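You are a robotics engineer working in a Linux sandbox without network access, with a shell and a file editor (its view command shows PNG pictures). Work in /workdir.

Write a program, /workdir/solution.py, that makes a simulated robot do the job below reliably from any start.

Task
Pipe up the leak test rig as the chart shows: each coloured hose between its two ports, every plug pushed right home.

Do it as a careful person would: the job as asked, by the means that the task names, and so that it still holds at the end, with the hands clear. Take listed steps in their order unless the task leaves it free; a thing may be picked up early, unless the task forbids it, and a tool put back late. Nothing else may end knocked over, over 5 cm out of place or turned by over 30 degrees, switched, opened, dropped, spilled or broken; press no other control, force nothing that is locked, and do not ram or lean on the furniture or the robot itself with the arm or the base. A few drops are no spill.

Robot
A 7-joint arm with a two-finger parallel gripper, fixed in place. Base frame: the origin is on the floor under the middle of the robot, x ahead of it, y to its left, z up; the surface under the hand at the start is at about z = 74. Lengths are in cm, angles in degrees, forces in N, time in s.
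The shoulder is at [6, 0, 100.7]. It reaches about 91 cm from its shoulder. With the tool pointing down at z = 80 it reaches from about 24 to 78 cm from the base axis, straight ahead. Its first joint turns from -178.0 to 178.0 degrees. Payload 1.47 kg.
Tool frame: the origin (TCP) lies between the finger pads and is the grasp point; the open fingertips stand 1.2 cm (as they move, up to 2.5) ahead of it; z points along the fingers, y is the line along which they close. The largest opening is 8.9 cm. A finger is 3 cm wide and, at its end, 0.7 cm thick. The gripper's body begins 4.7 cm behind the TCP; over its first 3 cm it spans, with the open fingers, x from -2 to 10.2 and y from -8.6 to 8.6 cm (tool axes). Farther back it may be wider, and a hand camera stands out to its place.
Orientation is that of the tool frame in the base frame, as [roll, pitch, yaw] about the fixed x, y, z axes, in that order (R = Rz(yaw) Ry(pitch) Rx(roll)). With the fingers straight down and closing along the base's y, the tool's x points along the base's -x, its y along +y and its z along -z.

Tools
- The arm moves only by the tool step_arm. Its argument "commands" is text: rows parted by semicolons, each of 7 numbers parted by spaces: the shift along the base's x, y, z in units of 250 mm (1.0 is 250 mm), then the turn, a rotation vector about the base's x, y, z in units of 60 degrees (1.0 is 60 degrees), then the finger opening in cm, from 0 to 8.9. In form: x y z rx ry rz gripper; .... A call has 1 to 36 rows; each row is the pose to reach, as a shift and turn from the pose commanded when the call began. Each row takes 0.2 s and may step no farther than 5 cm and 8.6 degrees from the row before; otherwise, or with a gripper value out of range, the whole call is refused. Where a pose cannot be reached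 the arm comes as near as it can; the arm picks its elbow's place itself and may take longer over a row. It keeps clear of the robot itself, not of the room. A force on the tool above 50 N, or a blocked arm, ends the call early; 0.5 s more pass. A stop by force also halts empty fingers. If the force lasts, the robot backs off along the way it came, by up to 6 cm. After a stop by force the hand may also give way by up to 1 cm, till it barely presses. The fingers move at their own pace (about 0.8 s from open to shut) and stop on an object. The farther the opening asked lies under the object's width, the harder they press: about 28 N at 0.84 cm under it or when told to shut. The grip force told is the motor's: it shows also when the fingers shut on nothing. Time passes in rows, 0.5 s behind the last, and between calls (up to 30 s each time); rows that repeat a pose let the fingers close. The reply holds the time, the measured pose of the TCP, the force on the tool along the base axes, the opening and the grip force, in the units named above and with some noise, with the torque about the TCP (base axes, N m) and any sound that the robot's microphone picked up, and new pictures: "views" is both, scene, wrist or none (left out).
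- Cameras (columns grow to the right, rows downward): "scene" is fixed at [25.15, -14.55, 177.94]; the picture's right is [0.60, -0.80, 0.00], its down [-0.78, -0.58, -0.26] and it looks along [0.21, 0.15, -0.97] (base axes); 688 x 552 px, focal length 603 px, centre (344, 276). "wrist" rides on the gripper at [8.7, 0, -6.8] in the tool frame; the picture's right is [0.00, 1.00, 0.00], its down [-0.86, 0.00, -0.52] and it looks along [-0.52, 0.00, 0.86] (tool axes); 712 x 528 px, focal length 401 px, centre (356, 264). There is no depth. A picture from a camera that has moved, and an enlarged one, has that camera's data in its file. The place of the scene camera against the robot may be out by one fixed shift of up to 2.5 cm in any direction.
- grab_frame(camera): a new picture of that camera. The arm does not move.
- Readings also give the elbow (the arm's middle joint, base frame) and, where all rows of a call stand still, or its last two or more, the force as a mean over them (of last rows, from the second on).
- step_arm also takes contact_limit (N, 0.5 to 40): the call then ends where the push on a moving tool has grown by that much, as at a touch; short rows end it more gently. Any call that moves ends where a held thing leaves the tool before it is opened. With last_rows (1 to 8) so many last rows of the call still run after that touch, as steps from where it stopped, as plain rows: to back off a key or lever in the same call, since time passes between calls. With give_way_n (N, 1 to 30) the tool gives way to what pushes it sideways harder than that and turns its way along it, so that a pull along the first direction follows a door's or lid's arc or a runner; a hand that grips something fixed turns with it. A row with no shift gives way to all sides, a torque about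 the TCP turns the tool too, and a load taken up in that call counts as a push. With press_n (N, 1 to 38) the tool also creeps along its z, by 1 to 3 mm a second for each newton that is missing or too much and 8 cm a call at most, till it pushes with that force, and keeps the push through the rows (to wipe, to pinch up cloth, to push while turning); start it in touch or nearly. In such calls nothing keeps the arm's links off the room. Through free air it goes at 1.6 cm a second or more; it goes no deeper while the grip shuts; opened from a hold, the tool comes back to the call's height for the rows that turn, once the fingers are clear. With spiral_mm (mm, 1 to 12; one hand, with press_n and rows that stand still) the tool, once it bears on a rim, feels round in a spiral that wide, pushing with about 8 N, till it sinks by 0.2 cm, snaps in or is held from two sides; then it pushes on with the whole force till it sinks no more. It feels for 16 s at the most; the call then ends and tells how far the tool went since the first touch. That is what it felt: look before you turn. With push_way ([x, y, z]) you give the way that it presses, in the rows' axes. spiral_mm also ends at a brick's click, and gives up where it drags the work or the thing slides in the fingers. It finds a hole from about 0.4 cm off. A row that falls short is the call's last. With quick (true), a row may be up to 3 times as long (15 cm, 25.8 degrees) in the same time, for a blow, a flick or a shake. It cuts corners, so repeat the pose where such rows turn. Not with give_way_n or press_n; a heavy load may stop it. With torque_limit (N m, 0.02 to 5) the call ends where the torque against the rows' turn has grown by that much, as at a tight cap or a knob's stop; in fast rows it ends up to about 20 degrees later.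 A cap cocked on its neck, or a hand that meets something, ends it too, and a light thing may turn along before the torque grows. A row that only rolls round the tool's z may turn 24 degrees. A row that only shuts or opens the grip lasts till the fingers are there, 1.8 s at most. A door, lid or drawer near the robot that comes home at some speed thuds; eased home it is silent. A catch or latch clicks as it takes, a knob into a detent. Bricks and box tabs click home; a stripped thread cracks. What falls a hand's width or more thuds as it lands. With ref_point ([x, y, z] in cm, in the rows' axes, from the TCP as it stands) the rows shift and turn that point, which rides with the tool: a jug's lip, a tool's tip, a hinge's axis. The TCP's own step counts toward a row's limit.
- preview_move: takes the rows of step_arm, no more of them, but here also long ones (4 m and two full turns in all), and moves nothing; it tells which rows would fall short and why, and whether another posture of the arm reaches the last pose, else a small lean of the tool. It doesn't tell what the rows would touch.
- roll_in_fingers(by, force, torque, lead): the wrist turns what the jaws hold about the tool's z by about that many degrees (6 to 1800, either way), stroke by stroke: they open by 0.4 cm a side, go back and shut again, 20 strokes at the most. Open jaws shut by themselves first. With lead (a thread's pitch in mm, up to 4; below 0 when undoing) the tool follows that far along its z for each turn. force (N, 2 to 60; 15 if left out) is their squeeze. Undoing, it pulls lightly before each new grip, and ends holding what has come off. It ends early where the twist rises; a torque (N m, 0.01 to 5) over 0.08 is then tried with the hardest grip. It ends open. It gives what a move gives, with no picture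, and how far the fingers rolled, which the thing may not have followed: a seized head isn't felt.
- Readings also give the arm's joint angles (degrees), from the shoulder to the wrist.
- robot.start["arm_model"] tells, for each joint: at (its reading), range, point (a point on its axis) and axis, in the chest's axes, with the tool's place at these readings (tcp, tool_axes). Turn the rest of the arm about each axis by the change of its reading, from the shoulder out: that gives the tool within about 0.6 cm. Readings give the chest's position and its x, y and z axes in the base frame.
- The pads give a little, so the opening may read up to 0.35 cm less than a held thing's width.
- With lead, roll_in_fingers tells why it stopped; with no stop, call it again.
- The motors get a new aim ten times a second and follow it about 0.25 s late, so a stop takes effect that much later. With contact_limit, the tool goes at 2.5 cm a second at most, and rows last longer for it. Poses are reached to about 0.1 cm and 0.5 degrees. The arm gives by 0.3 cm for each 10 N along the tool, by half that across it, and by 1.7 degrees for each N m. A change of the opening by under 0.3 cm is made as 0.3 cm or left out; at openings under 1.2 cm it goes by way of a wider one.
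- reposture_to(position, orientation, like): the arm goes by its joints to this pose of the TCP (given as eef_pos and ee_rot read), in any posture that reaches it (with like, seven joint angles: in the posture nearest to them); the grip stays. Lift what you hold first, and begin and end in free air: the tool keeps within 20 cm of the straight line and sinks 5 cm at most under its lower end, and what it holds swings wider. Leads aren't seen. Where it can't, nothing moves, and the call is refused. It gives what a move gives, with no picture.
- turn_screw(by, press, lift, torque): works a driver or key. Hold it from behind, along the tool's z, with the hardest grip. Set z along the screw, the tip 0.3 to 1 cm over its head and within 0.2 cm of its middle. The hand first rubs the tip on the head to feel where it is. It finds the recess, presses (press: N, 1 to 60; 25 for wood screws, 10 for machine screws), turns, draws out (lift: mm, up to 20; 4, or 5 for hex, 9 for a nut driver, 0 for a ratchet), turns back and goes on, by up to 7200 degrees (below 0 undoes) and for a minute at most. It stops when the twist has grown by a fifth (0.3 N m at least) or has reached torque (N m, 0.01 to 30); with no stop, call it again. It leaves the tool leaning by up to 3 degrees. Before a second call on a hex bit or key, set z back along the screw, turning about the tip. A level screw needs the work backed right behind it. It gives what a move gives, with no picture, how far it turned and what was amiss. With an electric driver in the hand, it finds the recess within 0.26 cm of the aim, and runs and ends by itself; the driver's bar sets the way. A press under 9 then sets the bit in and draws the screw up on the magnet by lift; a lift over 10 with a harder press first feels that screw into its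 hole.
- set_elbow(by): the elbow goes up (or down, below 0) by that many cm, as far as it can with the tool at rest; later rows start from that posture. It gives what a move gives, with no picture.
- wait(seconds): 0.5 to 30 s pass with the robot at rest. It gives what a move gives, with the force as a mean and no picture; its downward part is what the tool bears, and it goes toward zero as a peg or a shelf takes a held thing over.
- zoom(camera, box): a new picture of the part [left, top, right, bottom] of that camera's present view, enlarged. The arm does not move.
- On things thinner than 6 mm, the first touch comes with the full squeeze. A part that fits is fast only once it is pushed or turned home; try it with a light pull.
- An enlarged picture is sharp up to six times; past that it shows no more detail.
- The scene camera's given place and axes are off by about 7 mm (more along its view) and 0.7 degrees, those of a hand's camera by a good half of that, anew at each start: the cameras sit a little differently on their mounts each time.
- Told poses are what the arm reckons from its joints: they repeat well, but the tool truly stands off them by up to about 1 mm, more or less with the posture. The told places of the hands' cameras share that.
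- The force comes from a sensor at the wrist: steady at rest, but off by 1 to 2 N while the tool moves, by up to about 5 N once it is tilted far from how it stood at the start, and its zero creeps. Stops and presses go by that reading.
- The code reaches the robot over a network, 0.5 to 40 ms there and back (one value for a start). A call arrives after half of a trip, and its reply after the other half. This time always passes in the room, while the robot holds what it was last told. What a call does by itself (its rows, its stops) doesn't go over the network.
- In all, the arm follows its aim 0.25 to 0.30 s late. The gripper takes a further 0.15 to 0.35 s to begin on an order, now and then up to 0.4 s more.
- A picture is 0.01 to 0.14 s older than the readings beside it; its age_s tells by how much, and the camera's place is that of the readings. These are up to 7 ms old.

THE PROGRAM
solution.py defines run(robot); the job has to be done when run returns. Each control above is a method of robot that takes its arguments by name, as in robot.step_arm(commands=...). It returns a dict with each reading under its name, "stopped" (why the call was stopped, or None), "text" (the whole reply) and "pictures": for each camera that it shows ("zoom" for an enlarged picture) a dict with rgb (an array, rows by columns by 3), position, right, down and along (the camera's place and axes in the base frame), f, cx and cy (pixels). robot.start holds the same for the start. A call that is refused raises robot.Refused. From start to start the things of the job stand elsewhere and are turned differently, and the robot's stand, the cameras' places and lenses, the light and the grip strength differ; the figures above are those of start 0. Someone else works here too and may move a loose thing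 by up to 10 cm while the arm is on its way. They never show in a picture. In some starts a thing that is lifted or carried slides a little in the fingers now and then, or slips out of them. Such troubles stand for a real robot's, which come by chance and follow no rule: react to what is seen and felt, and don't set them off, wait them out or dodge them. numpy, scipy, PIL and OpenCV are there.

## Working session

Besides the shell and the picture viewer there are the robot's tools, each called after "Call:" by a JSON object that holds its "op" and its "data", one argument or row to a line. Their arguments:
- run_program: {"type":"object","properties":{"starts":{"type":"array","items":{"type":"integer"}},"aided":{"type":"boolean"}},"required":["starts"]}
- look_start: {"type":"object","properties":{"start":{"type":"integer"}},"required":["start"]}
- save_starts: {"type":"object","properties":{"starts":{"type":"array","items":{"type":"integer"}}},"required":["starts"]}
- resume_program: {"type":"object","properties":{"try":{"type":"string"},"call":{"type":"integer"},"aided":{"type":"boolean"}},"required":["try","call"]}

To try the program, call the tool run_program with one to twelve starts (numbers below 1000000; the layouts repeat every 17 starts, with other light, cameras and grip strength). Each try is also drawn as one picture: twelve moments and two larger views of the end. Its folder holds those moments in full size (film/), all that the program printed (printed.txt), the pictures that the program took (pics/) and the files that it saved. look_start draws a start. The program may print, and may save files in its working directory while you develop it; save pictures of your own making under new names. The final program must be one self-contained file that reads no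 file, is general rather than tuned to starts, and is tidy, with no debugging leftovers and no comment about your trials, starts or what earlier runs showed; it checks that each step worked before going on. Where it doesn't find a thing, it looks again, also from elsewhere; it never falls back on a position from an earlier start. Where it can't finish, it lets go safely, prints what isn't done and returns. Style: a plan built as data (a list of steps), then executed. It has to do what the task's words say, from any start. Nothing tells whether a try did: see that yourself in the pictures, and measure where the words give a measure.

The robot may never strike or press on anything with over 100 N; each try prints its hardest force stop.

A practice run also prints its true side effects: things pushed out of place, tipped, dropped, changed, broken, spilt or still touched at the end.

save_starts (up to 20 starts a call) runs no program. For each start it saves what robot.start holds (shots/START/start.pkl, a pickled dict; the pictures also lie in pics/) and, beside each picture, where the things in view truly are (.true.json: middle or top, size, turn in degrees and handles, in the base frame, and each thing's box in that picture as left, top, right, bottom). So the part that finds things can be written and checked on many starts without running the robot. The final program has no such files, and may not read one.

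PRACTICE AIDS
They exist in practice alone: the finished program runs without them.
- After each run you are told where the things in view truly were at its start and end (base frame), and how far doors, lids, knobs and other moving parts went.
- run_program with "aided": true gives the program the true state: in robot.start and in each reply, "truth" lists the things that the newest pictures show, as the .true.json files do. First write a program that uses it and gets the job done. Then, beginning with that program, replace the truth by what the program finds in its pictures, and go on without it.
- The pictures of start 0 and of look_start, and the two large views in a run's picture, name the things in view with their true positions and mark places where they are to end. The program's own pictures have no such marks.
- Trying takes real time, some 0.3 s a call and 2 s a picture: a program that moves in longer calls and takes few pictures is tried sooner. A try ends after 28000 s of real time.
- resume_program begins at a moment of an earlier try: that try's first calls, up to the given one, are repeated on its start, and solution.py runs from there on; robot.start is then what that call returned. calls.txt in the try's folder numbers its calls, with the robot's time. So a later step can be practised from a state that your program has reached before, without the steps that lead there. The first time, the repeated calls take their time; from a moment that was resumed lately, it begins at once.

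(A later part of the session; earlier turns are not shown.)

```bash
cd /workdir && ls && wc -l src/*.py && cat src/a_base.py
```

```text
__pycache__
ba0.py
col.py
dev.py
ed.py
exp.py
g.py
load.py
my
pics
prof.py
runs
sheet.py
shots
solution.py
spy.py
src
start0
t1.py
t10.py
t11.py
t12.py
t13.py
t14.py
t2.py
t3.py
t4.py
t5.py
t6.py
t7.py
t8.py
t9.py
tr.sh
  337 src/a_base.py
   87 src/b_rig.py
  189 src/c_plug.py
  220 src/d_room.py
  576 src/e_job.py
 1409 total
"""Pipes up the leak test rig: five hoses, ten push-in plugs."""
import itertools
from collections import Counter

import cv2
import numpy as np
from scipy import ndimage
from scipy.optimize import least_squares
from scipy.spatial import cKDTree
from scipy.spatial.transform import Rotation, Slerp

UP = np.array([0.0, 0.0, 1.0])

# The rig in its own frame: u to the right, v to the back, w above the table; port B is at u = v = 0.
PORTS = {
    "IN": (-10.0, 0.0, 4.7), "A": (-5.0, 0.0, 4.7), "B": (0.0, 0.0, 4.7),
    "C": (5.0, 0.0, 4.7), "D": (10.0, 0.0, 4.7),
    "AIR": (-14.8, -8.8, 4.3), "SHUT": (-8.8, -9.8, 4.3), "OPEN": (-1.8, -9.8, 4.3),
    "FILL": (10.5, -9.8, 4.3), "SENSE": (15.0, -9.8, 4.3),
}
NOMINAL_TABLE = 74.0

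# The rig's chart: each hose with its front and its back port.
CHART = [("blue", "AIR", "IN"), ("red", "OPEN", "A"), ("yellow", "SHUT", "B"),
         ("green", "SENSE", "C"), ("white", "FILL", "D")]
COLOURS = [colour for colour, _, _ in CHART]
HOSE_LENGTH = 36.0
# Hue, its spread and the least saturation.
HUES = {"blue": (218, 14, 0.42), "green": (136, 24, 0.44), "red": (6, 11, 0.46),
        "yellow": (47.5, 6, 0.58), "brass": (40, 12, 0.38)}

# A plug along its axis, from its middle towards its tip.
TIP, FACE, PINCH, SHOULDER = 2.4, 0.9, -0.9, -1.5
BODY_RADIUS, STEM_RADIUS = 0.75, 0.28

# The hand in the tool frame.
LENS = np.array([8.7, 0.0, -6.8])
LENS_AXIS = np.array([-0.5155, 0.0, 0.8569])


class Trouble(Exception):
    """A step did not work out."""


def unit(v):
    v = np.asarray(v, float)
    return v / np.linalg.norm(v)


def heading(degrees):
    return np.array([np.cos(np.radians(degrees)), np.sin(np.radians(degrees)), 0.0])


def azimuth(v):
    return np.degrees(np.arctan2(v[1], v[0]))


def wrap(degrees):
    return (degrees + 180.0) % 360.0 - 180.0


def ramp(x, zero, one):
    return np.clip((x - zero) / (one - zero), 0, 1)


def sample(layer, pixels, outside=0.0):
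    return ndimage.map_coordinates(layer, [pixels[..., 1], pixels[..., 0]], order=1, cval=outside)


def turn_between(a, b):
    return np.degrees(Rotation.from_matrix(b @ a.T).magnitude())


def hand_frame(side, tilt=0.0):
    """Tool axes with the camera towards azimuth `side`; `tilt` swings the fingers that way."""
    h, a = heading(side), np.radians(tilt)
    z = h * np.sin(a) - UP * np.cos(a)
    x = h * np.cos(a) + UP * np.sin(a)
    return np.column_stack([x, np.cross(z, x), z])


def viewpoint(target, side, tilt, distance):
    """The tool pose whose camera looks at `target`."""
    R = hand_frame(side, tilt)
    return target - R @ (LENS + LENS_AXIS * distance), R


class Kinematics:
    def __init__(self, start):
        model = start["arm_model"]
        self.zero = np.array(model["at"], float)
        self.limits = np.array(model["range"], float)
        self.chest = np.array(start["chest position"], float)
        self.points = np.array(model["point"], float) + self.chest
        self.axes = np.array([unit(a) for a in model["axis"]])
        self.skews = [np.cross(np.eye(3), a) for a in self.axes]
        self.tcp = np.array(model["tcp"], float) + self.chest
        self.tool = Rotation.from_matrix(np.array(model["tool_axes"], float).T).as_matrix()
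        self.shoulder = self.points[0]

    def forward(self, q):
        """Tool position and axes, and each joint's point and axis."""
        R, t, points, axes = np.eye(3), np.zeros(3), [], []
        for angle, p, a, K in zip(np.radians(q - self.zero), self.points, self.axes, self.skews):
            points.append(R @ p + t)
            axes.append(R @ a)
            E = np.eye(3) + np.sin(angle) * K + (1 - np.cos(angle)) * K @ K
            t, R = t + R @ (p - E @ p), R @ E
        return R @ self.tcp + t, R @ self.tool, np.array(points), np.array(axes)

    def solve(self, p, R, seed):
        """Joint angles near `seed` with the elbow high, or None."""
        q = np.array(seed, float)
        low, high = self.limits[:, 0] + 3, self.limits[:, 1] - 3
        low[3], high[3] = 25.0, 153.0
        for i in range(45):
            x, Rq, points, axes = self.forward(q)
            error = np.r_[p - x, 20 * cv2.Rodrigues(R @ Rq.T)[0].ravel()]
            J = np.vstack([np.cross(axes, x - points).T, 20 * axes.T])
            free = ~(((q <= low) & (J.T @ error < 0)) | ((q >= high) & (J.T @ error > 0)))
            J = J * free
            inverse = J.T @ np.linalg.inv(J @ J.T + 0.5 * np.eye(6))
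            pull = np.zeros(7)
            pull[2] = -0.4 * np.radians(q[2]) * (i < 20)
            step = np.degrees(inverse @ (error - J @ pull) + pull)
            largest = np.abs(step).max()
            q = np.clip(q + step * min(1.0, 25.0 / (largest + 1e-9)), low, high)
            if largest < 0.05:
                break
        return q if np.linalg.norm(error) < 0.15 and abs(q[2]) < 50 else None

    def wrist(self, p, R):
        """About where the wrist is for this tool pose, from the shoulder."""
        return p - 24.7 * R[:, 2] - self.shoulder

    def posture(self, p, R, near=None):
        """An upright posture for this tool pose, or None if it is out of reach."""
        wrist = self.wrist(p, R)
        if not 32 < np.linalg.norm(wrist) < 71 or np.linalg.norm(wrist[:2]) < 19:
            return None
        bearing = azimuth(wrist)
        roll = -wrap(azimuth(R[:, 1]) + 90 - bearing)
        rolls = [roll] if abs(roll) < 140 else [roll, -roll]
        found = [self.solve(p, R, [bearing, 10, 0, 105, 0, 70, np.clip(r, -165, 165)]) for r in rolls]
        found = [q for q in found if q is not None and q[1] > -55 and abs(q[2]) < 30 and abs(q[4]) < 110 and -25 < q[5] < 165]
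        ideal = np.zeros(7) if near is None else np.asarray(near)
        return min(found, key=lambda q: abs(q[2]) + 0.1 * abs(q[6] - ideal[6]), default=None)


def colour_cast(rgb):
    """The channel gains that the picture's grey things show."""
    sample = rgb[::4, ::4].reshape(-1, 3).astype(np.float32)
    top = sample.max(axis=1)
    greys = sample[(top - sample.min(axis=1) < 0.24 * top) & (top > 45) & (top < 235)]
    if len(greys) < 500:
        return np.ones(3, np.float32)
    return np.median(greys / greys.mean(axis=1, keepdims=True), axis=0)


class Picture:
    """A picture with its camera; `mount` corrects the camera's told place."""

    def __init__(self, data, mount=np.zeros(6), cast=None):
        self.cast = colour_cast(data["rgb"]) if cast is None else cast
        self.image = cv2.GaussianBlur(data["rgb"].astype(np.float32) / self.cast, (0, 0), 0.6)
        self.size = np.array(self.image.shape[1::-1])
        self.layers = {}
        self.f = float(data["f"])
        self.centre = np.array([data["cx"], data["cy"]], float) - 0.5
        self.told = np.array(data["position"], float), np.column_stack([data["right"], data["down"], data["along"]])
        self.set_mount(mount)

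    def set_mount(self, mount):
        position, axes = self.told
        self.position = position + axes @ mount[:3]
        self.axes = axes @ cv2.Rodrigues(np.array(mount[3:6], float))[0]

    def project(self, points):
        local = (points - self.position) @ self.axes
        return self.centre + self.f * local[..., :2] / np.maximum(local[..., 2:], 1e-3)

    def rays(self, pixels):
        flat = (np.asarray(pixels, float) - self.centre) / self.f
        return flat @ self.axes[:, :2].T + self.axes[:, 2]

    def on_level(self, pixels, z):
        rays = self.rays(pixels)
        return self.position + rays * (z - self.position[2]) / np.minimum(rays[..., 2:], -1e-3)

    def shows(self, points, margin=0):
        uv = self.project(points)
        return np.all((uv >= margin) & (uv <= self.size - 1 - margin), axis=-1)

    def share(self, colour):
        """How far each pixel has this colour, 0 to 1."""
        if colour not in self.layers:
            hue, saturation, value = cv2.split(cv2.cvtColor(self.image, cv2.COLOR_RGB2HSV))
            if colour == "white":
                dull = value[(saturation < 0.2) & (value > 40)]
                table = np.percentile(dull, 25) if dull.size else 80.0
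                layer = ramp(saturation, 0.24, 0.16) * ramp(value, 1.4 * table, 1.8 * table)
            else:
                middle, width, least = HUES[colour]
                layer = ramp(np.abs(wrap(hue - middle)), 1.4 * width, width)
                layer *= ramp(saturation, least - 0.1, least) * ramp(value, 22, 40)
            self.layers[colour] = layer
        return self.layers[colour]

    def hoses(self):
        """How far each pixel has the colour of any hose."""
        if "hoses" not in self.layers:
            self.layers["hoses"] = np.max([self.share(colour) for colour in COLOURS], axis=0)
        return self.layers["hoses"]

    def strands(self, colour, scale):
        """The thin things of this colour, a little widened; `scale` is in pixels for each cm."""
        def disc(width):
            return cv2.getStructuringElement(cv2.MORPH_ELLIPSE, (int(width * scale) | 1,) * 2)
        mask = (self.share(colour) > 0.5).astype(np.uint8)
        broad = cv2.dilate(cv2.morphologyEx(mask, cv2.MORPH_OPEN, disc(2.0)), disc(1.0))
        thin = cv2.morphologyEx(mask & (1 - broad), cv2.MORPH_OPEN, disc(0.25))
        return cv2.dilate(thin, disc(0.4)).astype(np.float32)

    def contrast(self, colour):
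        """A layer that drops where a thing of this colour ends."""
        if ("contrast", colour) not in self.layers:
            r, g, b = cv2.split(self.image)
            warm = np.minimum(r, 1.3 * g) - b
            layer = {"blue": b - r, "green": g - np.maximum(r, b), "red": r - g, "yellow": warm, "brass": warm,
                     "white": np.minimum(np.minimum(r, g), b) - 0.5 * np.abs(r - b)}[colour]
            self.layers["contrast", colour] = np.sqrt(np.maximum(layer, 0) + 25)
        return self.layers["contrast", colour]


class Arm:
    """Moves and pictures, with the last reading kept."""

    def __init__(self, robot):
        self.robot = robot
        self.kin = Kinematics(robot.start)
        self.mount = np.zeros(6)
        self.cast = None
        self.jaws = 8.9
        self.heard = ""
        self.take(robot.start)

    def take(self, reply):
        self.reading = reply
        self.p = np.array(reply["eef_pos"], float)
        self.R = Rotation.from_euler("xyz", reply["ee_rot"], degrees=True).as_matrix()
        self.q = np.array(reply["joint angles"], float)
        self.force = np.array(reply["wrist_force"], float)
        self.opening = float(reply["opening"])
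        self.heard += str(reply.get("heard") or "")
        return reply

    def send(self, poses, **options):
        """One call with a row for each (position, axes)."""
        rows = []
        for p, R in poses:
            turn = Rotation.from_matrix(R @ self.R.T).as_rotvec(degrees=True)
            rows.append(" ".join(f"{v:.5f}" for v in (*(p - self.p) / 25, *turn / 60, self.jaws)))
        try:
            return self.take(self.robot.step_arm(commands="; ".join(rows), **options))
        except self.robot.Refused as refusal:
            raise Trouble(f"a move was refused: {refusal}")

    def move(self, *targets, step=4.5, turn=8.0, settle=0, **options):
        """Straight lines through the target poses; returns whether the last was reached."""
        poses, (p0, R0) = [], (self.p, self.R)
        for p, R in targets:
            spin = Rotation.from_matrix(R @ R0.T).as_rotvec()
            n = int(np.ceil(max(np.linalg.norm(p - p0) / step, np.degrees(np.linalg.norm(spin)) / turn, 1e-3)))
            poses += [(p0 + (p - p0) * k / n, Rotation.from_rotvec(spin * k / n).as_matrix() @ R0)
                      for k in range(1, n + 1)]
            p0, R0 = p, R
        poses += poses[-1:] * settle
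        for first in range(0, len(poses), 36):
            chunk = poses[first:first + 36]
            self.send(chunk, **options)
            if self.reading["stopped"] or np.linalg.norm(self.p - chunk[-1][0]) > 0.45:
                return False
        return turn_between(self.R, R0) < 3

    def swing(self, q, pose=None, splits=2):
        """By the joints to this posture, whose tool pose may be given exactly."""
        p, R = pose or self.kin.forward(q)[:2]
        angles = Rotation.from_matrix(R).as_euler("xyz", degrees=True)
        try:
            self.take(self.robot.reposture_to(position=p.tolist(), orientation=angles.tolist(), like=q.tolist()))
        except self.robot.Refused:
            if not splits:
                raise Trouble("the arm cannot get there")
            self.swing((self.q + q) / 2, None, splits - 1)
            self.swing(q, pose, splits - 1)

    def glide(self, point, *targets, step=3.5, ease=0):
        """Takes a point of the tool along straight lines, turning the way round that the joints allow.

        The pace rises and falls over `ease` rows, so that a hanging hose does not swing."""
        q0, p0, R0 = self.q, self.p, self.R
        places, turns = [p0 + R0 @ point], [R0]
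        for p, R in targets:
            q = self.kin.posture(p, R, q0)
            if q is None:
                raise Trouble("out of reach")
            slack = [Rotation.from_matrix(S @ self.kin.forward(k)[1].T).as_rotvec() for S, k in ((R0, q0), (R, q))]
            for t in np.linspace(0, 1, 21)[1:]:
                by_joints = self.kin.forward(q0 + t * (q - q0))[:2]
                S = Rotation.from_rotvec((1 - t) * slack[0] + t * slack[1]).as_matrix() @ by_joints[1]
                place = (1 - t) * (p0 + R0 @ point) + t * (p + R @ point)
                wrist = self.kin.wrist(place - S @ point, S)
                overreach = max(np.linalg.norm(wrist) - max(np.linalg.norm(self.kin.wrist(*by_joints)) + 0.2, 64), 0)
                places.append(place - 1.2 * overreach * unit(wrist * [1, 1, 0]))
                turns.append(S)
            q0, p0, R0 = q, p, R
        rows = np.maximum(np.linalg.norm(np.diff(places, axis=0), axis=1) / step,
                          np.array(list(map(turn_between, turns, turns[1:]))) / 7.0)
        knots = np.r_[0, np.cumsum(rows + 1e-6)]
        pace = np.convolve(np.ones(int(np.ceil(knots[-1]))), np.ones(ease + 1))
        times = np.minimum(np.cumsum(pace) / pace.sum(), 1) * knots[-1]
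        axes = Slerp(knots, Rotation.from_matrix(turns))(times).as_matrix()
        path = np.column_stack([np.interp(times, knots, column) for column in np.transpose(places)])
        if not self.move(*zip(path - axes @ point, axes), step=4.9, turn=8.4) and not self.reading["stopped"]:
            self.swing(q0, (p0, R0))

    def set_jaws(self, opening):
        self.jaws = opening
        self.send([(self.p, self.R)])

    def picture(self):
        picture = Picture(self.robot.grab_frame(camera="wrist")["pictures"]["wrist"], self.mount)
        self.cast = picture.cast
        return picture

    def close_up(self, box):
        return Picture(self.robot.zoom(camera="wrist", box=box)["pictures"]["zoom"], self.mount, self.cast)
```

```bash
cd /workdir && cat src/e_job.py
```

```text
STEEP_ANGLES, SHALLOW_ANGLES = (75, 90, 60, 105, 120), (30, 36, 42)
HOIST = 41.0
MISSES = 3
GRIP = np.array([-0.9, 0.0, 1.8])
LEANS = (0, -20, -40, -60, 20, -80)
# Where to dab for a bore: how far from its middle, and which way from the side the hand leans to.
DABS = [(0.08, 180), *((0.34, turn) for turn in (180, -125, 125, -65, 65, 0)), (0.08, 180),
        *((0.6, 180 + sign * turn) for turn in range(15, 180, 30) for sign in (1, -1))]
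SEARCH_SPOTS = [(0, -20), (-30, -16), (28, -16), (-10, -5), (10, -5), (-44, -12), (42, -10), (-28, 4), (28, 4), (0, 8)]


class Job:
    def __init__(self, robot):
        self.arm = Arm(robot)
        self.kin = self.arm.kin
        self.rig = self.room = None
        self.held, self.width = None, 0.0
        self.failed = []
        self.hints = {colour: [] for colour in COLOURS}
        self.misses, self.landings = Counter(), Counter()
        self.senses = dict.fromkeys(COLOURS, 1)
        self.proud = {}
        self.order = None
        self.inspected = False

    # Getting about

    def travel(self, p, R):
        """With an empty hand to a pose in free air, over the top where the direct way is not clear."""
        start, goal = self.arm.q, self.kin.posture(p, R, self.arm.q)
        if goal is None:
            raise Trouble("out of reach")
        balls = np.vstack([HAND, finger_balls(self.arm.jaws)])

        def clearance(q):
            return self.room.clearance(*self.kin.forward(q)[:2], balls, arches=True)

        def least_clearance(route):
            return min(clearance(a + t * (b - a)) for a, b in zip([start] + route, route) for t in np.linspace(0, 1, 14))

        lift = np.eye(7)[1]
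        routes = ([[goal]] + [[(start + goal) / 2 - k * lift, goal] for k in (12, 25)]
                  + [[start - k * lift, goal - k * lift, goal] for k in (15, 30, 45)])
        enough = min(2.5, clearance(start) - 0.3, clearance(goal) - 0.3)
        route = next((r for r in routes if least_clearance(r) > enough), None) or max(routes, key=least_clearance)
        for q in route[:-1]:
            self.arm.swing(q)
        self.arm.swing(goal, (p, R))
        if np.linalg.norm(self.arm.p - p) > 1.0:
            raise Trouble("the arm was stopped on its way")

    def is_usable(self, pose):
        p, R = pose
        beside_column = p[2] < self.rig.table + 20 and np.linalg.norm(p[:2]) < 38
        return not beside_column and self.room.is_free(p, R) and self.kin.posture(p, R) is not None

    def view_from(self, pose):
        try:
            self.travel(*pose)
        except Trouble:
            return None
        return self.arm.picture()

    def look(self, target, side, tilt, distance):
        """A picture of `target` from about this side and tilt, or None."""
        for turn, more, farther in sorted(itertools.product((0, -25, 25), (0, 12, 24), (0, 7)), key=lambda o: np.abs(o).sum()):
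            pose = viewpoint(target, side + turn, tilt + more, distance + farther)
            picture = self.is_usable(pose) and self.view_from(pose)
            if picture:
                return picture
        return None

    def look_twice(self, target, axis, shift, aslant):
        """Two pictures of `target` from places set across `axis`; `shift` picks other places."""
        bearing, present = azimuth(target - self.kin.shoulder), azimuth(self.arm.R[:, 1]) + 90
        options = [(1.5 * abs(heading(bearing + turn) @ axis) + abs(wrap(present - bearing) - turn) / 150
                    + rank + (distance - 28) / 8, bearing + turn, tilts, distance)
                   for rank, tilts in enumerate([(-8, 66)] * aslant + [(10, 52), (33, 70)])
                   for turn in range(-120, 121, 30) for distance in (28, 36, 44)]
        usable = ([viewpoint(target, side, tilt, distance) for tilt in tilts] for _, side, tilts, distance in sorted(options))
        usable = list(itertools.islice((poses for poses in usable if all(map(self.is_usable, poses))), shift + 3))
        for poses in (usable[shift:] + usable[:shift])[:3]:
            pictures = [self.view_from(pose) for pose in sorted(poses, key=lambda pose: turn_between(self.arm.R, pose[1]))]
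            if all(pictures):
                return pictures
        return []

    # Finding things

    def find_rig(self):
        rig = match_rig(Picture(self.arm.robot.start["pictures"]["wrist"]))
        for tilt, bearing in itertools.product((46, 15), (30, 0, 60, -30, 90, -60)):
            if rig is None:
                pose = viewpoint(self.kin.shoulder * [1, 1, 0] + 58 * heading(bearing) + NOMINAL_TABLE * UP, bearing, tilt, 50)
                q = self.kin.posture(*pose)
                if q is not None:
                    self.arm.swing(q, pose)
                    rig = match_rig(self.arm.picture())
        if rig is None:
            raise Trouble("the rig was not found")
        self.rig, self.room = rig, Room(rig)

    def survey(self):
        """Measures the rig and the camera, and notes where the hoses lie."""
        self.find_rig()
        back = self.rig.right + 90
        views = [((-4, -5, 4.5), 80, 0, 30), ((-5, -6, 4.5), 60, 55, 25), ((0, -5, 4.5), 0, 55, 32),
                 ((5, -6, 4.5), -60, 55, 25), ((4, -5, 4.5), -80, 0, 30)]
        pictures = [self.look(self.rig.world(spot), back + side, tilt, distance) for spot, side, tilt, distance in views]
        self.rig, self.arm.mount = calibrate(self.rig, [p for p in pictures if p])
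        self.room = Room(self.rig)
        pictures = [self.look(self.rig.world((u, -13, 0)), back + side, 45, 42) for u, side in ((28, -25), (-32, 25))]
        pictures = [p for p in pictures if p]
        self.hints = {colour: [plug for p in pictures for plug in find_plugs([p], colour, self.room)] for colour in COLOURS}
        self.order = working_order(pictures, self.hints, self.rig)

    def locate(self, colour, anchor, shift):
        """The loose plugs of a hose, and the pictures that show them."""
        hints = sorted(self.hints[colour], key=lambda p: -p.score)
        queue = [(np.mean([q.middle for q in hints if np.linalg.norm(q.middle - p.middle) < 10], axis=0), p.axis) for p in hints[:1]]
        spots = SEARCH_SPOTS if anchor is None else [(PORTS[anchor][0] + u, -16) for u in (10, -8)]
        spots = [self.rig.world((u, v, 1)) for u, v in spots]
        spots.sort(key=lambda spot: np.linalg.norm(spot - hints[0].middle) if hints else 0)
        queue += [(spot, np.zeros(3)) for spot in spots]
        followed = []
        for number in range(len(SEARCH_SPOTS) + 5):
            if not queue:
                break
            target, axis = queue.pop(0)
            pictures = self.look_twice(target, axis, shift + number // 2 % 2, anchor is not None)
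            plugs = find_plugs(pictures, colour, self.room) if pictures else []
            if anchor is not None:
                plugs = [p for p in plugs if np.linalg.norm(p.middle - self.rig.port(anchor)) < HOSE_LENGTH]
            if plugs and plugs[0].score > 0.72:
                self.hints[colour] = plugs
                return plugs, pictures
            for lead in plugs + [plug for p in pictures for plug in find_plugs([p], colour, self.room)]:
                if len(followed) < 4 and all(np.linalg.norm(lead.middle - other) > 5 for other in followed):
                    followed.append(lead.middle)
                    queue.insert(0, (lead.middle, lead.axis))
                    break
        raise Trouble(f"no loose {colour} plug was found")

    # Holding a plug

    def hover(self, grasp, height):
        """Brings the open fingers to just above a grasp, coming down from at least `height`."""
        spot = grasp.p + 6 * grasp.way
        above = [p for p in spot + np.outer((4, 8, 12, 16), grasp.way) if self.kin.posture(p, grasp.R) is not None]
        if not above:
            raise Trouble("out of reach")
        free = [p for p in above if self.room.is_free(p, grasp.R, 1.0) and p[2] > self.rig.table + height]
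        self.travel(free[0] if free else above[-1], grasp.R)
        self.arm.set_jaws(grasp.opening)
        self.arm.move((spot, grasp.R), settle=1)

    def grip(self, grasp):
        arm, plug = self.arm, grasp.plug
        arm.move((grasp.p + 2.0 * grasp.way, grasp.R))
        arm.move((grasp.p, grasp.R), step=0.5, settle=1, contact_limit=6)
        if np.linalg.norm(arm.p - grasp.p) > (0.5 if grasp.angle < 50 else 0.75):
            raise Trouble("something is under the fingers")
        flat = np.array([1.0, 0.0, 1.0])
        self.held = Plug(plug.colour, (plug.middle - arm.p) @ arm.R * flat, plug.axis @ arm.R * flat)
        arm.set_jaws(0.0)
        self.width = arm.opening
        if not (1.3 < self.width < 1.75 if grasp.angle < 50 else self.width > 0.3):
            raise Trouble("the fingers did not shut on the plug alone")

    def pick(self, grasp, pictures):
        """Takes a loose plug, after a last look from just above it."""
        self.hover(grasp, 19 if grasp.plug.middle[2] > self.rig.table + 1.3 else 9)
        near = self.arm.picture()
        plug = fit_plug(grasp.plug, pictures + [near], np.array([1, 1, 1, 2, 2, 2.0]), reaches=(0.4, 0.25))
        plug = fit_plug(plug, [near], np.array([3, 3, 60, 3, 3, 100.0]), reaches=(0.3, 0.16))
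        if plug.score < 0.6:
            raise Trouble("the plug is no longer where it was seen")
        self.grip(grasp.renewed(plug))
        self.hints[plug.colour] = [other for other in self.hints[plug.colour] if other is not grasp.plug]
        sag = Rotation.from_euler("y", 2, degrees=True)
        self.held = Plug(plug.colour, self.held.middle - 0.1 * np.cross([0, 1, 0], self.held.axis), sag.apply(self.held.axis))
        self.arm.move((self.arm.p + 8 * grasp.way, self.arm.R), step=2.5)
        self.check_hold()

    def unplug(self, colour, port, lean):
        """Draws a plug out of its port."""
        arm = self.arm
        plug = Plug(colour, self.rig.port(port) + (FACE + self.proud.get(port, 0.0)) * UP, -UP, 1.0)
        grasp = Grasp(plug, SHALLOW_ANGLES[0], -self.rig.right - lean)
        self.hover(grasp, 19)
        self.grip(grasp)
        self.room.filled.remove(port)
        self.proud.pop(port, None)
        arm.move((arm.p + 3 * UP, arm.R), step=0.4)
        arm.heard = ""
        self.check_hold()

    def holds(self):
        return self.arm.jaws == 0 and self.arm.opening > max(0.2, min(self.width, 1.5) - 0.3)

    def check_hold(self):
        if not self.holds():
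            plug = self.held_plug()
            self.hints[plug.colour] = [Plug(plug.colour, plug.middle * [1, 1, 0] + (self.rig.table + 1) * UP, plug.axis, 1.0)]
            raise Trouble("the plug slipped out")

    def held_angle(self):
        return np.degrees(np.arctan2(self.held.axis[0], self.held.axis[2]))

    def measure_hold(self):
        """Updates how the plug sits between the fingers."""
        seen = fit_held(self.arm.close_up([206, 200, 506, 500]), self.held, self.arm.p, self.arm.R)
        if seen.score > 2.8:
            self.held = seen

    def level_pose(self, middle, side):
        """The tool pose that holds the plug level at `middle`, its tip towards `side`."""
        R = hand_frame(side, 90 - self.held_angle())
        return middle - R @ self.held.middle, R

    def upright_pose(self, tip, side):
        """The tool pose that holds the plug's tip down at `tip`, the hand leaning towards `side`."""
        R = hand_frame(side, -self.held_angle())
        R = Rotation.from_rotvec(np.cross(R @ self.held.axis, -UP)).as_matrix() @ R
        return tip - R @ self.held.at(TIP), R

    def reachable(self, p, R):
        """This pose, drawn in towards the robot's comfortable range as far as needed."""
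        for share in np.linspace(0, 1, 11):
            wrist = self.kin.wrist(p, R) * [1, 1, 0]
            nearer = p + share * (40 * unit(wrist) - wrist)
            if self.kin.posture(nearer, R) is not None:
                return nearer, R
        raise Trouble("out of reach")

    def carry(self, *poses, **pace):
        self.arm.glide(GRIP, *[self.reachable(*pose) for pose in poses], **pace)
        self.check_hold()
        if self.arm.reading["stopped"]:
            raise Trouble("the hand was stopped while carrying")

    def held_plug(self):
        return Plug(self.held.colour, self.arm.p + self.arm.R @ self.held.middle, self.arm.R @ self.held.axis, 1.0)

    def lay_by(self, plug, anchor):
        """The handiest clear place where the plug would lie fit for a shallow grasp."""
        rig = self.rig
        u, v, _ = rig.local(plug.middle)
        others = np.array([rig.local(p.at(s))[:2] for colour, seen in self.hints.items()
                           for p in seen for s in (0, -1 if colour == plug.colour else -5)] + [(99, 99)])

        def effort(option):
            a, b, turn = option
            crowding = np.maximum(6 - np.linalg.norm(others - (a, b), axis=1), 0).sum()
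            winding = abs(wrap(azimuth(rig.world((a, b, 0)) - self.kin.shoulder) - rig.right - turn) - self.arm.q[6])
            if anchor is None:
                return np.hypot(a - u, b - v) + 0.15 * winding + 3 * crowding
            outward = np.subtract((a, b), PORTS[anchor][:2])
            return (0.2 * np.hypot(a - u, b - v) + 0.05 * winding + 3 * crowding
                    + 0.7 * abs(np.linalg.norm(outward) - 17) + 0.3 * abs(wrap(turn - azimuth(outward))))

        for a, b, turn in sorted(itertools.product(range(-42, 43, 3), (-14, -17, -20, -23), range(-180, 180, 15)), key=effort):
            place = Plug(plug.colour, rig.world((a, b, BODY_RADIUS)), heading(rig.right + turn), 1.0)
            grasps = [Grasp(place, angle, 0, skew) for angle, skew in ((30, 0), (36, -15), (36, 15))]
            if (self.room.floor_under(place.middle, 3.0) == rig.table and all(g.is_clear(self.room) for g in grasps)
                    and all(g.is_in_reach(self.kin) for g in grasps)
                    and self.kin.posture(*self.level_pose(place.middle, rig.right + turn)) is not None):
                return place
        raise Trouble("there is no place to lay the plug")

    def put_down(self, anchor):
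        """Draws the held plug to a place where it can be taken with a shallow grasp, and leaves it there."""
        arm, plug = self.arm, self.held_plug()
        place = self.lay_by(plug, anchor)
        side, before = azimuth(place.axis), place.at(-4)
        height = 3.5 + max(self.room.floor_under(plug.middle + t * (before - plug.middle), 4.0) for t in np.linspace(0, 1, 9))
        rise = max(height - plug.middle[2], 0.0) * UP
        self.carry((arm.p + rise, arm.R), self.level_pose(before * [1, 1, 0] + height * UP, side),
                   self.level_pose(place.middle + 0.9 * UP, side), step=2.5)
        arm.move((arm.p - 0.8 * UP, arm.R), step=0.4, contact_limit=4)
        self.hints[plug.colour] = [place]
        self.let_go(UP)

    def let_go(self, way):
        arm = self.arm
        arm.set_jaws(2.8)
        self.held = None
        clear = arm.p + 5 * way
        height = max(self.rig.table + (25 if self.room.gaps(clear, arches=True) < 6 and self.room.filled else 14) - clear[2], 5)
        if not arm.move((arm.p + 2.5 * way, arm.R), step=0.5, contact_limit=15):
            arm.set_jaws(1.9)
        arm.move((clear, arm.R), self.reachable(clear + height * UP, arm.R), step=3.0)
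        arm.set_jaws(8.9)

    def choose_grasp(self, plugs, pictures, port, anchor):
        """A shallow grasp, fit for plugging in, or where that is too awkward a steep one to move the plug with."""
        colour = plugs[0].colour
        others = plugs + [p for c in COLOURS if c != colour and self.hints[c] for p in find_plugs(pictures, c, self.room)]
        handicaps = {p: 0.0 if anchor else min(min(self.leans(port, 38, self.sense_of(p, plugs)).values()), 9.0) for p in plugs}
        shallow = best_grasp(handicaps, others, pictures, self.room, self.kin, SHALLOW_ANGLES, self.failed)
        detour = 8.0 if anchor else 4.5
        if shallow is not None and shallow.cost < detour + min(handicaps.values()):
            return shallow
        steep = best_grasp(handicaps, others, pictures, self.room, self.kin, STEEP_ANGLES, self.failed)
        if steep is None or anchor and self.room.is_amid_rig(steep.plug.middle):
            return shallow
        return steep if shallow is None or steep.cost + detour < shallow.cost else shallow

    def sense_of(self, plug, plugs):
        return handedness(plug, plugs) or self.senses[plug.colour]

    def fetch(self, colour, port, anchor):
        """Ends with a loose plug of this hose held in a shallow grasp."""
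        misses = self.misses[colour]
        self.misses[colour] += 1
        for _ in range(3):
            plugs, pictures = self.locate(colour, anchor, misses % 3)
            grasp = self.choose_grasp(plugs, pictures, port, anchor)
            if grasp is None:
                self.misses[colour] += MISSES - 1
                raise Trouble("the plug cannot be reached")
            self.senses[colour] = self.sense_of(grasp.plug, plugs)
            self.failed.append(grasp)
            self.pick(grasp, pictures)
            self.failed.pop()
            if grasp.angle in SHALLOW_ANGLES:
                self.misses[colour] = 0
                return
            self.put_down(anchor)
        self.misses[colour] += MISSES - 1
        raise Trouble("the plug does not lie fit for a grasp")

    # Plugging in

    def facing(self):
        """The side of the hand's camera in the rig's frame, counted the way round that the wrist can turn."""
        bearing = wrap(azimuth(self.arm.p - self.kin.shoulder) - self.rig.right)
        rough = bearing - self.arm.q[6]
        return rough + wrap(azimuth(self.arm.R[:, 1]) + 90 - self.rig.right - rough)

    def leans(self, port, angle, *senses):
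        """How awkward it is for the hand to lean each way at this port: to the right for sense 1, to the left for -1."""
        plug = Plug("", self.rig.port(port) + FACE * UP, -UP)
        costs = {}
        for sense, lean in itertools.product(senses, LEANS):
            turn = lean if sense > 0 else 180 - lean
            grasp = Grasp(plug, angle, -self.rig.right - turn)
            q = self.kin.posture(grasp.p, grasp.R)
            squeeze = max(0, 1.5 - self.room.clearance(grasp.p, grasp.R))
            costs[turn] = (abs(lean + 5) / 40 + 3 * squeeze + 1.5 * self.room.crowding(port, turn)
                           + 99 * (q is None or abs(q[6]) > 165))
        return costs

    def lean_for(self, port, angle, *senses):
        costs, facing = self.leans(port, angle, *senses), self.facing()
        return min(costs, key=lambda turn: costs[turn] + abs(turn - facing) / 400)

    def take_back(self, colour, anchor, port):
        """Unplugs a hose whose free end cannot be had; returns the lean that turns it to a better lie at `port`."""
        free_end = self.rig.local(self.hints[colour][0].middle) - PORTS[anchor] if self.hints[colour] else heading(-90)
        turn = wrap(-90 - azimuth(free_end))
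        if abs(turn) < 70:
            turn = (90, 180)[self.landings[colour] % 2]
        taking, setting = (self.leans(name, SHALLOW_ANGLES[0], 1, -1) for name in (anchor, port))
        before, after = min(itertools.product(taking, setting),
                            key=lambda pair: taking[pair[0]] + setting[pair[1]] + abs(wrap(pair[1] - pair[0] - turn)) / 20)
        self.misses[colour] = 0
        self.unplug(colour, anchor, before)
        return after

    def lay_free_end(self, colour, port, lean):
        """Lifts a whole hose and lowers it, level as it lay, so that it bends towards the front of the table."""
        arm, rig, sense = self.arm, self.rig, np.sign(90 - lean)
        a, b, _ = rig.local(arm.p)
        u, side = PORTS[port][0], rig.right + 90 - 90 * sense
        self.landings[colour] += 1
        first = (a, b, HOIST) if self.room.is_amid_rig(arm.p, 4.0) else (a, b + 2, 30)
        aloft, down = [(0.9 * a, -20, HOIST), (u + 6 * sense, -19, 38)], [(u + 6 * sense, -19, 26), (u + 4 * sense, -16, 9)]
        self.carry((rig.world(first), arm.R), *[self.level_pose(rig.world(spot), side) for spot in aloft], ease=5)
        self.hints[colour] = [Plug(colour, rig.world((u, -20, 1)), heading(rig.right - 90), 1.0)]
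        self.carry(*[self.level_pose(rig.world(spot), side) for spot in down], step=2.5)

    def bring(self, port, anchor, lean):
        """Carries the held plug to just above its port, round the hose's other end so as not to wind it."""
        rig, facing, (u, v, w) = self.rig, self.facing(), PORTS[port]
        path = [((u + heading(lean)[0], v - 3, w + 7), lean)]
        if anchor is not None:
            a, b, _ = PORTS[anchor]
            begin, end = (90 + wrap(azimuth(np.subtract(spot, PORTS[anchor])) - 90) for spot in (rig.local(self.arm.p), PORTS[port]))
            end = end if v > b else begin + wrap(end - begin)
            self.carry((rig.world((a + 4 * heading(begin)[0], min(b, v) - 6, 21)), self.arm.R))
            shares = np.linspace(0, 1, 2 + int(max(abs(lean - facing), abs(end - begin)) / 60))[1:]
            path = [((a, b, 20) + 6 * heading(begin + t * (end - begin)), facing + t * (lean - facing)) for t in shares]
            path += [((u, v, 17) + 2 * heading(lean), lean)]
        path += [((u, v, w + 4), lean)]
        self.carry(*[self.upright_pose(rig.world(spot), rig.right + turn) for spot, turn in path], step=2.5)

    def press(self, weight, force, aim=None, R=None):
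        """One short step towards pushing down with `force`; sideways the grip gives way, or else follows `aim`."""
        arm, pinch = self.arm, self.held.at(PINCH)
        push, here = arm.force - weight, arm.p + arm.R @ pinch
        down = np.clip(0.05 * (force - push[2]), -0.5, 0.3)
        sideways = 0.045 * push if aim is None else 0.03 * push + 0.8 * (aim - here)
        shift = np.r_[np.clip(sideways[:2], -0.3, 0.3), -down]
        if push[2] > 3:
            shift -= 0.25 * down * unit(arm.p * [1, 1, 0])
        spin = np.zeros(3) if R is None else Rotation.from_matrix(R @ arm.R.T).as_rotvec(degrees=True)
        R = Rotation.from_rotvec(spin * 5 / max(np.linalg.norm(spin), 5), degrees=True).as_matrix() @ arm.R
        arm.send([(here + shift - R @ pinch, R)])
        if arm.reading["stopped"] and "snap" not in arm.heard:
            raise Trouble("the hand was stopped at the port")
        return (arm.force - weight)[2]

    def unload(self, weight):
        for _ in range(4):
            if self.press(weight, -3.0) < 4:
                break

    def enter(self, side, weight):
        """Feels for the bore with the plug's stem, dab by dab; returns how far sideways the hand had to go for it."""
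        arm, R, rim = self.arm, self.arm.R, np.inf
        offsets = [radius * heading(side + turn) for radius, turn in DABS]
        start = arm.p - offsets[0]
        for number, offset in enumerate(offsets):
            if number:
                arm.move((np.r_[arm.p[:2], start[2] + 0.5], R))
                arm.move((start + offset + 0.2 * UP, R), (start + offset + (0.15 - rim) * UP, R))
            for _ in range(8):
                if self.press(weight, 10.0) > 4.5 or start[2] - arm.p[2] > 1.7:
                    break
            depth = start[2] - arm.p[2]
            rim = min(rim, depth, 0.7)
            if min(0.75, rim + 0.35) < depth < 1.7 or "snap" in arm.heard:
                return (arm.p - start) * [1, 1, 0]
        raise Trouble("the plug does not find the bore")

    def rock_home(self, mouth, side, weight, offset):
        """Pushes firmly and rocks the plug in a widening spiral till it stands straight enough to snap in."""
        arm, pivot, level = self.arm, mouth - 0.5 * UP, hand_frame(side, -self.held_angle())
        offset = offset * 0.5 / max(np.linalg.norm(offset), 0.5)
        axes = np.array([heading(side - 90), heading(side + 180)])
        middle = np.degrees(np.cross(offset, UP) / 5.0)

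        def rock(tilt, force):
            turn = Rotation.from_rotvec(middle + np.dot(tilt, axes), degrees=True).as_matrix()
            self.press(weight, force, pivot + turn @ (offset + 2.9 * UP), turn @ level)

        top = arm.p[2]
        gentle = [(radius, 0.0, 20.5) for radius in 1.5 * np.sqrt(np.r_[[0] * 7, 1:20])]
        firm = [(radius, np.pi, 23.0) for radius in 1.5 * np.sqrt(np.r_[[0] * 3, 1:28])]
        for radius, phase, force in gentle + firm:
            angle = 2.3 * radius - 3.5 + phase
            tilt = radius * np.array([1.15 * np.cos(angle), 0.85 * np.sin(angle)])
            rock(tilt, force)
            if "snap" in arm.heard:
                for wiggle in ((0, 0), (1.5, 0), (0, 1.5), (-1.5, 0), (0, -1.5)):
                    rock(0.6 * tilt + wiggle, 20.0)
                return
            if arm.p[2] < top - 1.5:
                break
        raise Trouble("the plug did not snap in")

    def push_home(self, port, side):
        arm, mouth = self.arm, self.rig.port(port)
        self.measure_hold()
        arm.move(self.upright_pose(mouth + 0.4 * UP - DABS[0][0] * heading(side), side), step=1.2, settle=2)
        weight = np.array(arm.reading.get("mean force", arm.force), float)
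        arm.heard = arm.heard.replace("snap", "")
        try:
            self.rock_home(mouth, side, weight, self.enter(side, weight))
        finally:
            self.unload(weight)
        self.room.filled.add(port)
        self.let_go(unit(heading(side) + 0.8 * UP))

    # The steps of the plan

    def connect(self, colour, port, other):
        """Puts a plug of this hose into `port`; a free end that cannot be had is first laid out anew."""
        anchor = other if other in self.room.filled else None
        self.inspected = False
        try:
            if port in self.proud:
                lean = self.lean_for(port, SHALLOW_ANGLES[0], 1, -1)
                self.unplug(colour, port, lean)
            elif anchor is not None and self.misses[colour] >= MISSES:
                port, taken, anchor = min(port, anchor, key=lambda name: PORTS[name][1]), anchor, None
                lean = self.take_back(colour, taken, port)
            else:
                self.fetch(colour, port, anchor)
                lean = self.lean_for(port, self.held_angle(), *((1, -1) if anchor else (self.senses[colour],)))
            if anchor is None:
                self.lay_free_end(colour, port, lean)
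            self.bring(port, anchor, lean)
            self.push_home(port, self.rig.right + lean)
            if anchor is not None:
                self.hints[colour] = []
        except Trouble:
            self.recover(anchor)
            raise
        finally:
            if "pop" in self.arm.heard:
                self.check_ports()

    def recover(self, anchor):
        """Empties the hand after a setback."""
        try:
            if self.held is not None and self.holds() and not self.room.is_at_plug(self.held_plug().middle):
                self.arm.move((self.arm.p + 6 * UP, self.arm.R), step=1.5)
                self.put_down(anchor)
        finally:
            if self.arm.jaws < 8:
                self.let_go(UP)

    def check_ports(self):
        """Looks whether the plugs that were put in are still there, and right home."""
        popped, self.arm.heard = "pop" in self.arm.heard, ""
        views = [((7, -5, 6), -35, -20, 34), ((0, -5, 6), 90, 62, 30), ((-7, -5, 6), 215, -20, 34)]
        pictures = [self.look(self.rig.world(spot), self.rig.right + side, tilt, distance) for spot, side, tilt, distance in views]
        for colour, *ports in CHART:
            for port in self.room.filled.intersection(ports):
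                lift = standing_lift([p for p in pictures if p], colour, self.rig.port(port))
                if lift is None and popped:
                    self.room.filled.remove(port)
                elif popped and lift > 0.45:
                    self.proud[port] = lift

    def inspect(self):
        self.check_ports()
        self.inspected = True

    def stand_clear(self):
        if self.rig is not None:
            self.travel(*self.reachable(self.rig.world((0, -18, 36)), hand_frame(self.rig.right + 90)))

    def is_done(self, name, *arguments):
        if name == "connect":
            return arguments[1] in self.room.filled and arguments[1] not in self.proud
        return self.order is not None if name == "survey" else self.inspected


TRIES, TIME_LIMIT = 16, 4000.0


def make_plan(order):
    """Each hose goes first to its front port and then to its back port."""
    return ([("connect", colour, *ports) for colour, front, back in order for ports in ((front, back), (back, front))]
            + [("inspect",)])


def execute(job, plan):
    """Takes the first step of the plan that is not done, again and again; returns the steps left undone."""
    tries = Counter()
    while job.arm.reading["clock"] < TIME_LIMIT:
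        step = next((s for s in plan if tries[s] < TRIES and not job.is_done(*s)), None)
        if step is None:
            break
        tries[step] += 1
        try:
            getattr(job, step[0])(*step[1:])
        except Trouble as trouble:
            print(f"{' '.join(step[:3])}: {trouble}")
    return [step for step in plan if not job.is_done(*step)]


def run(robot):
    job = Job(robot)
    left = execute(job, [("survey",)])
    left = left + make_plan(CHART) if left else execute(job, make_plan(job.order))
    try:
        job.stand_clear()
    except Trouble as trouble:
        print(f"stand clear: {trouble}")
    print("Not done: " + "; ".join(" ".join(step[:3]) for step in left) if left else "All five hoses are piped up.")
```

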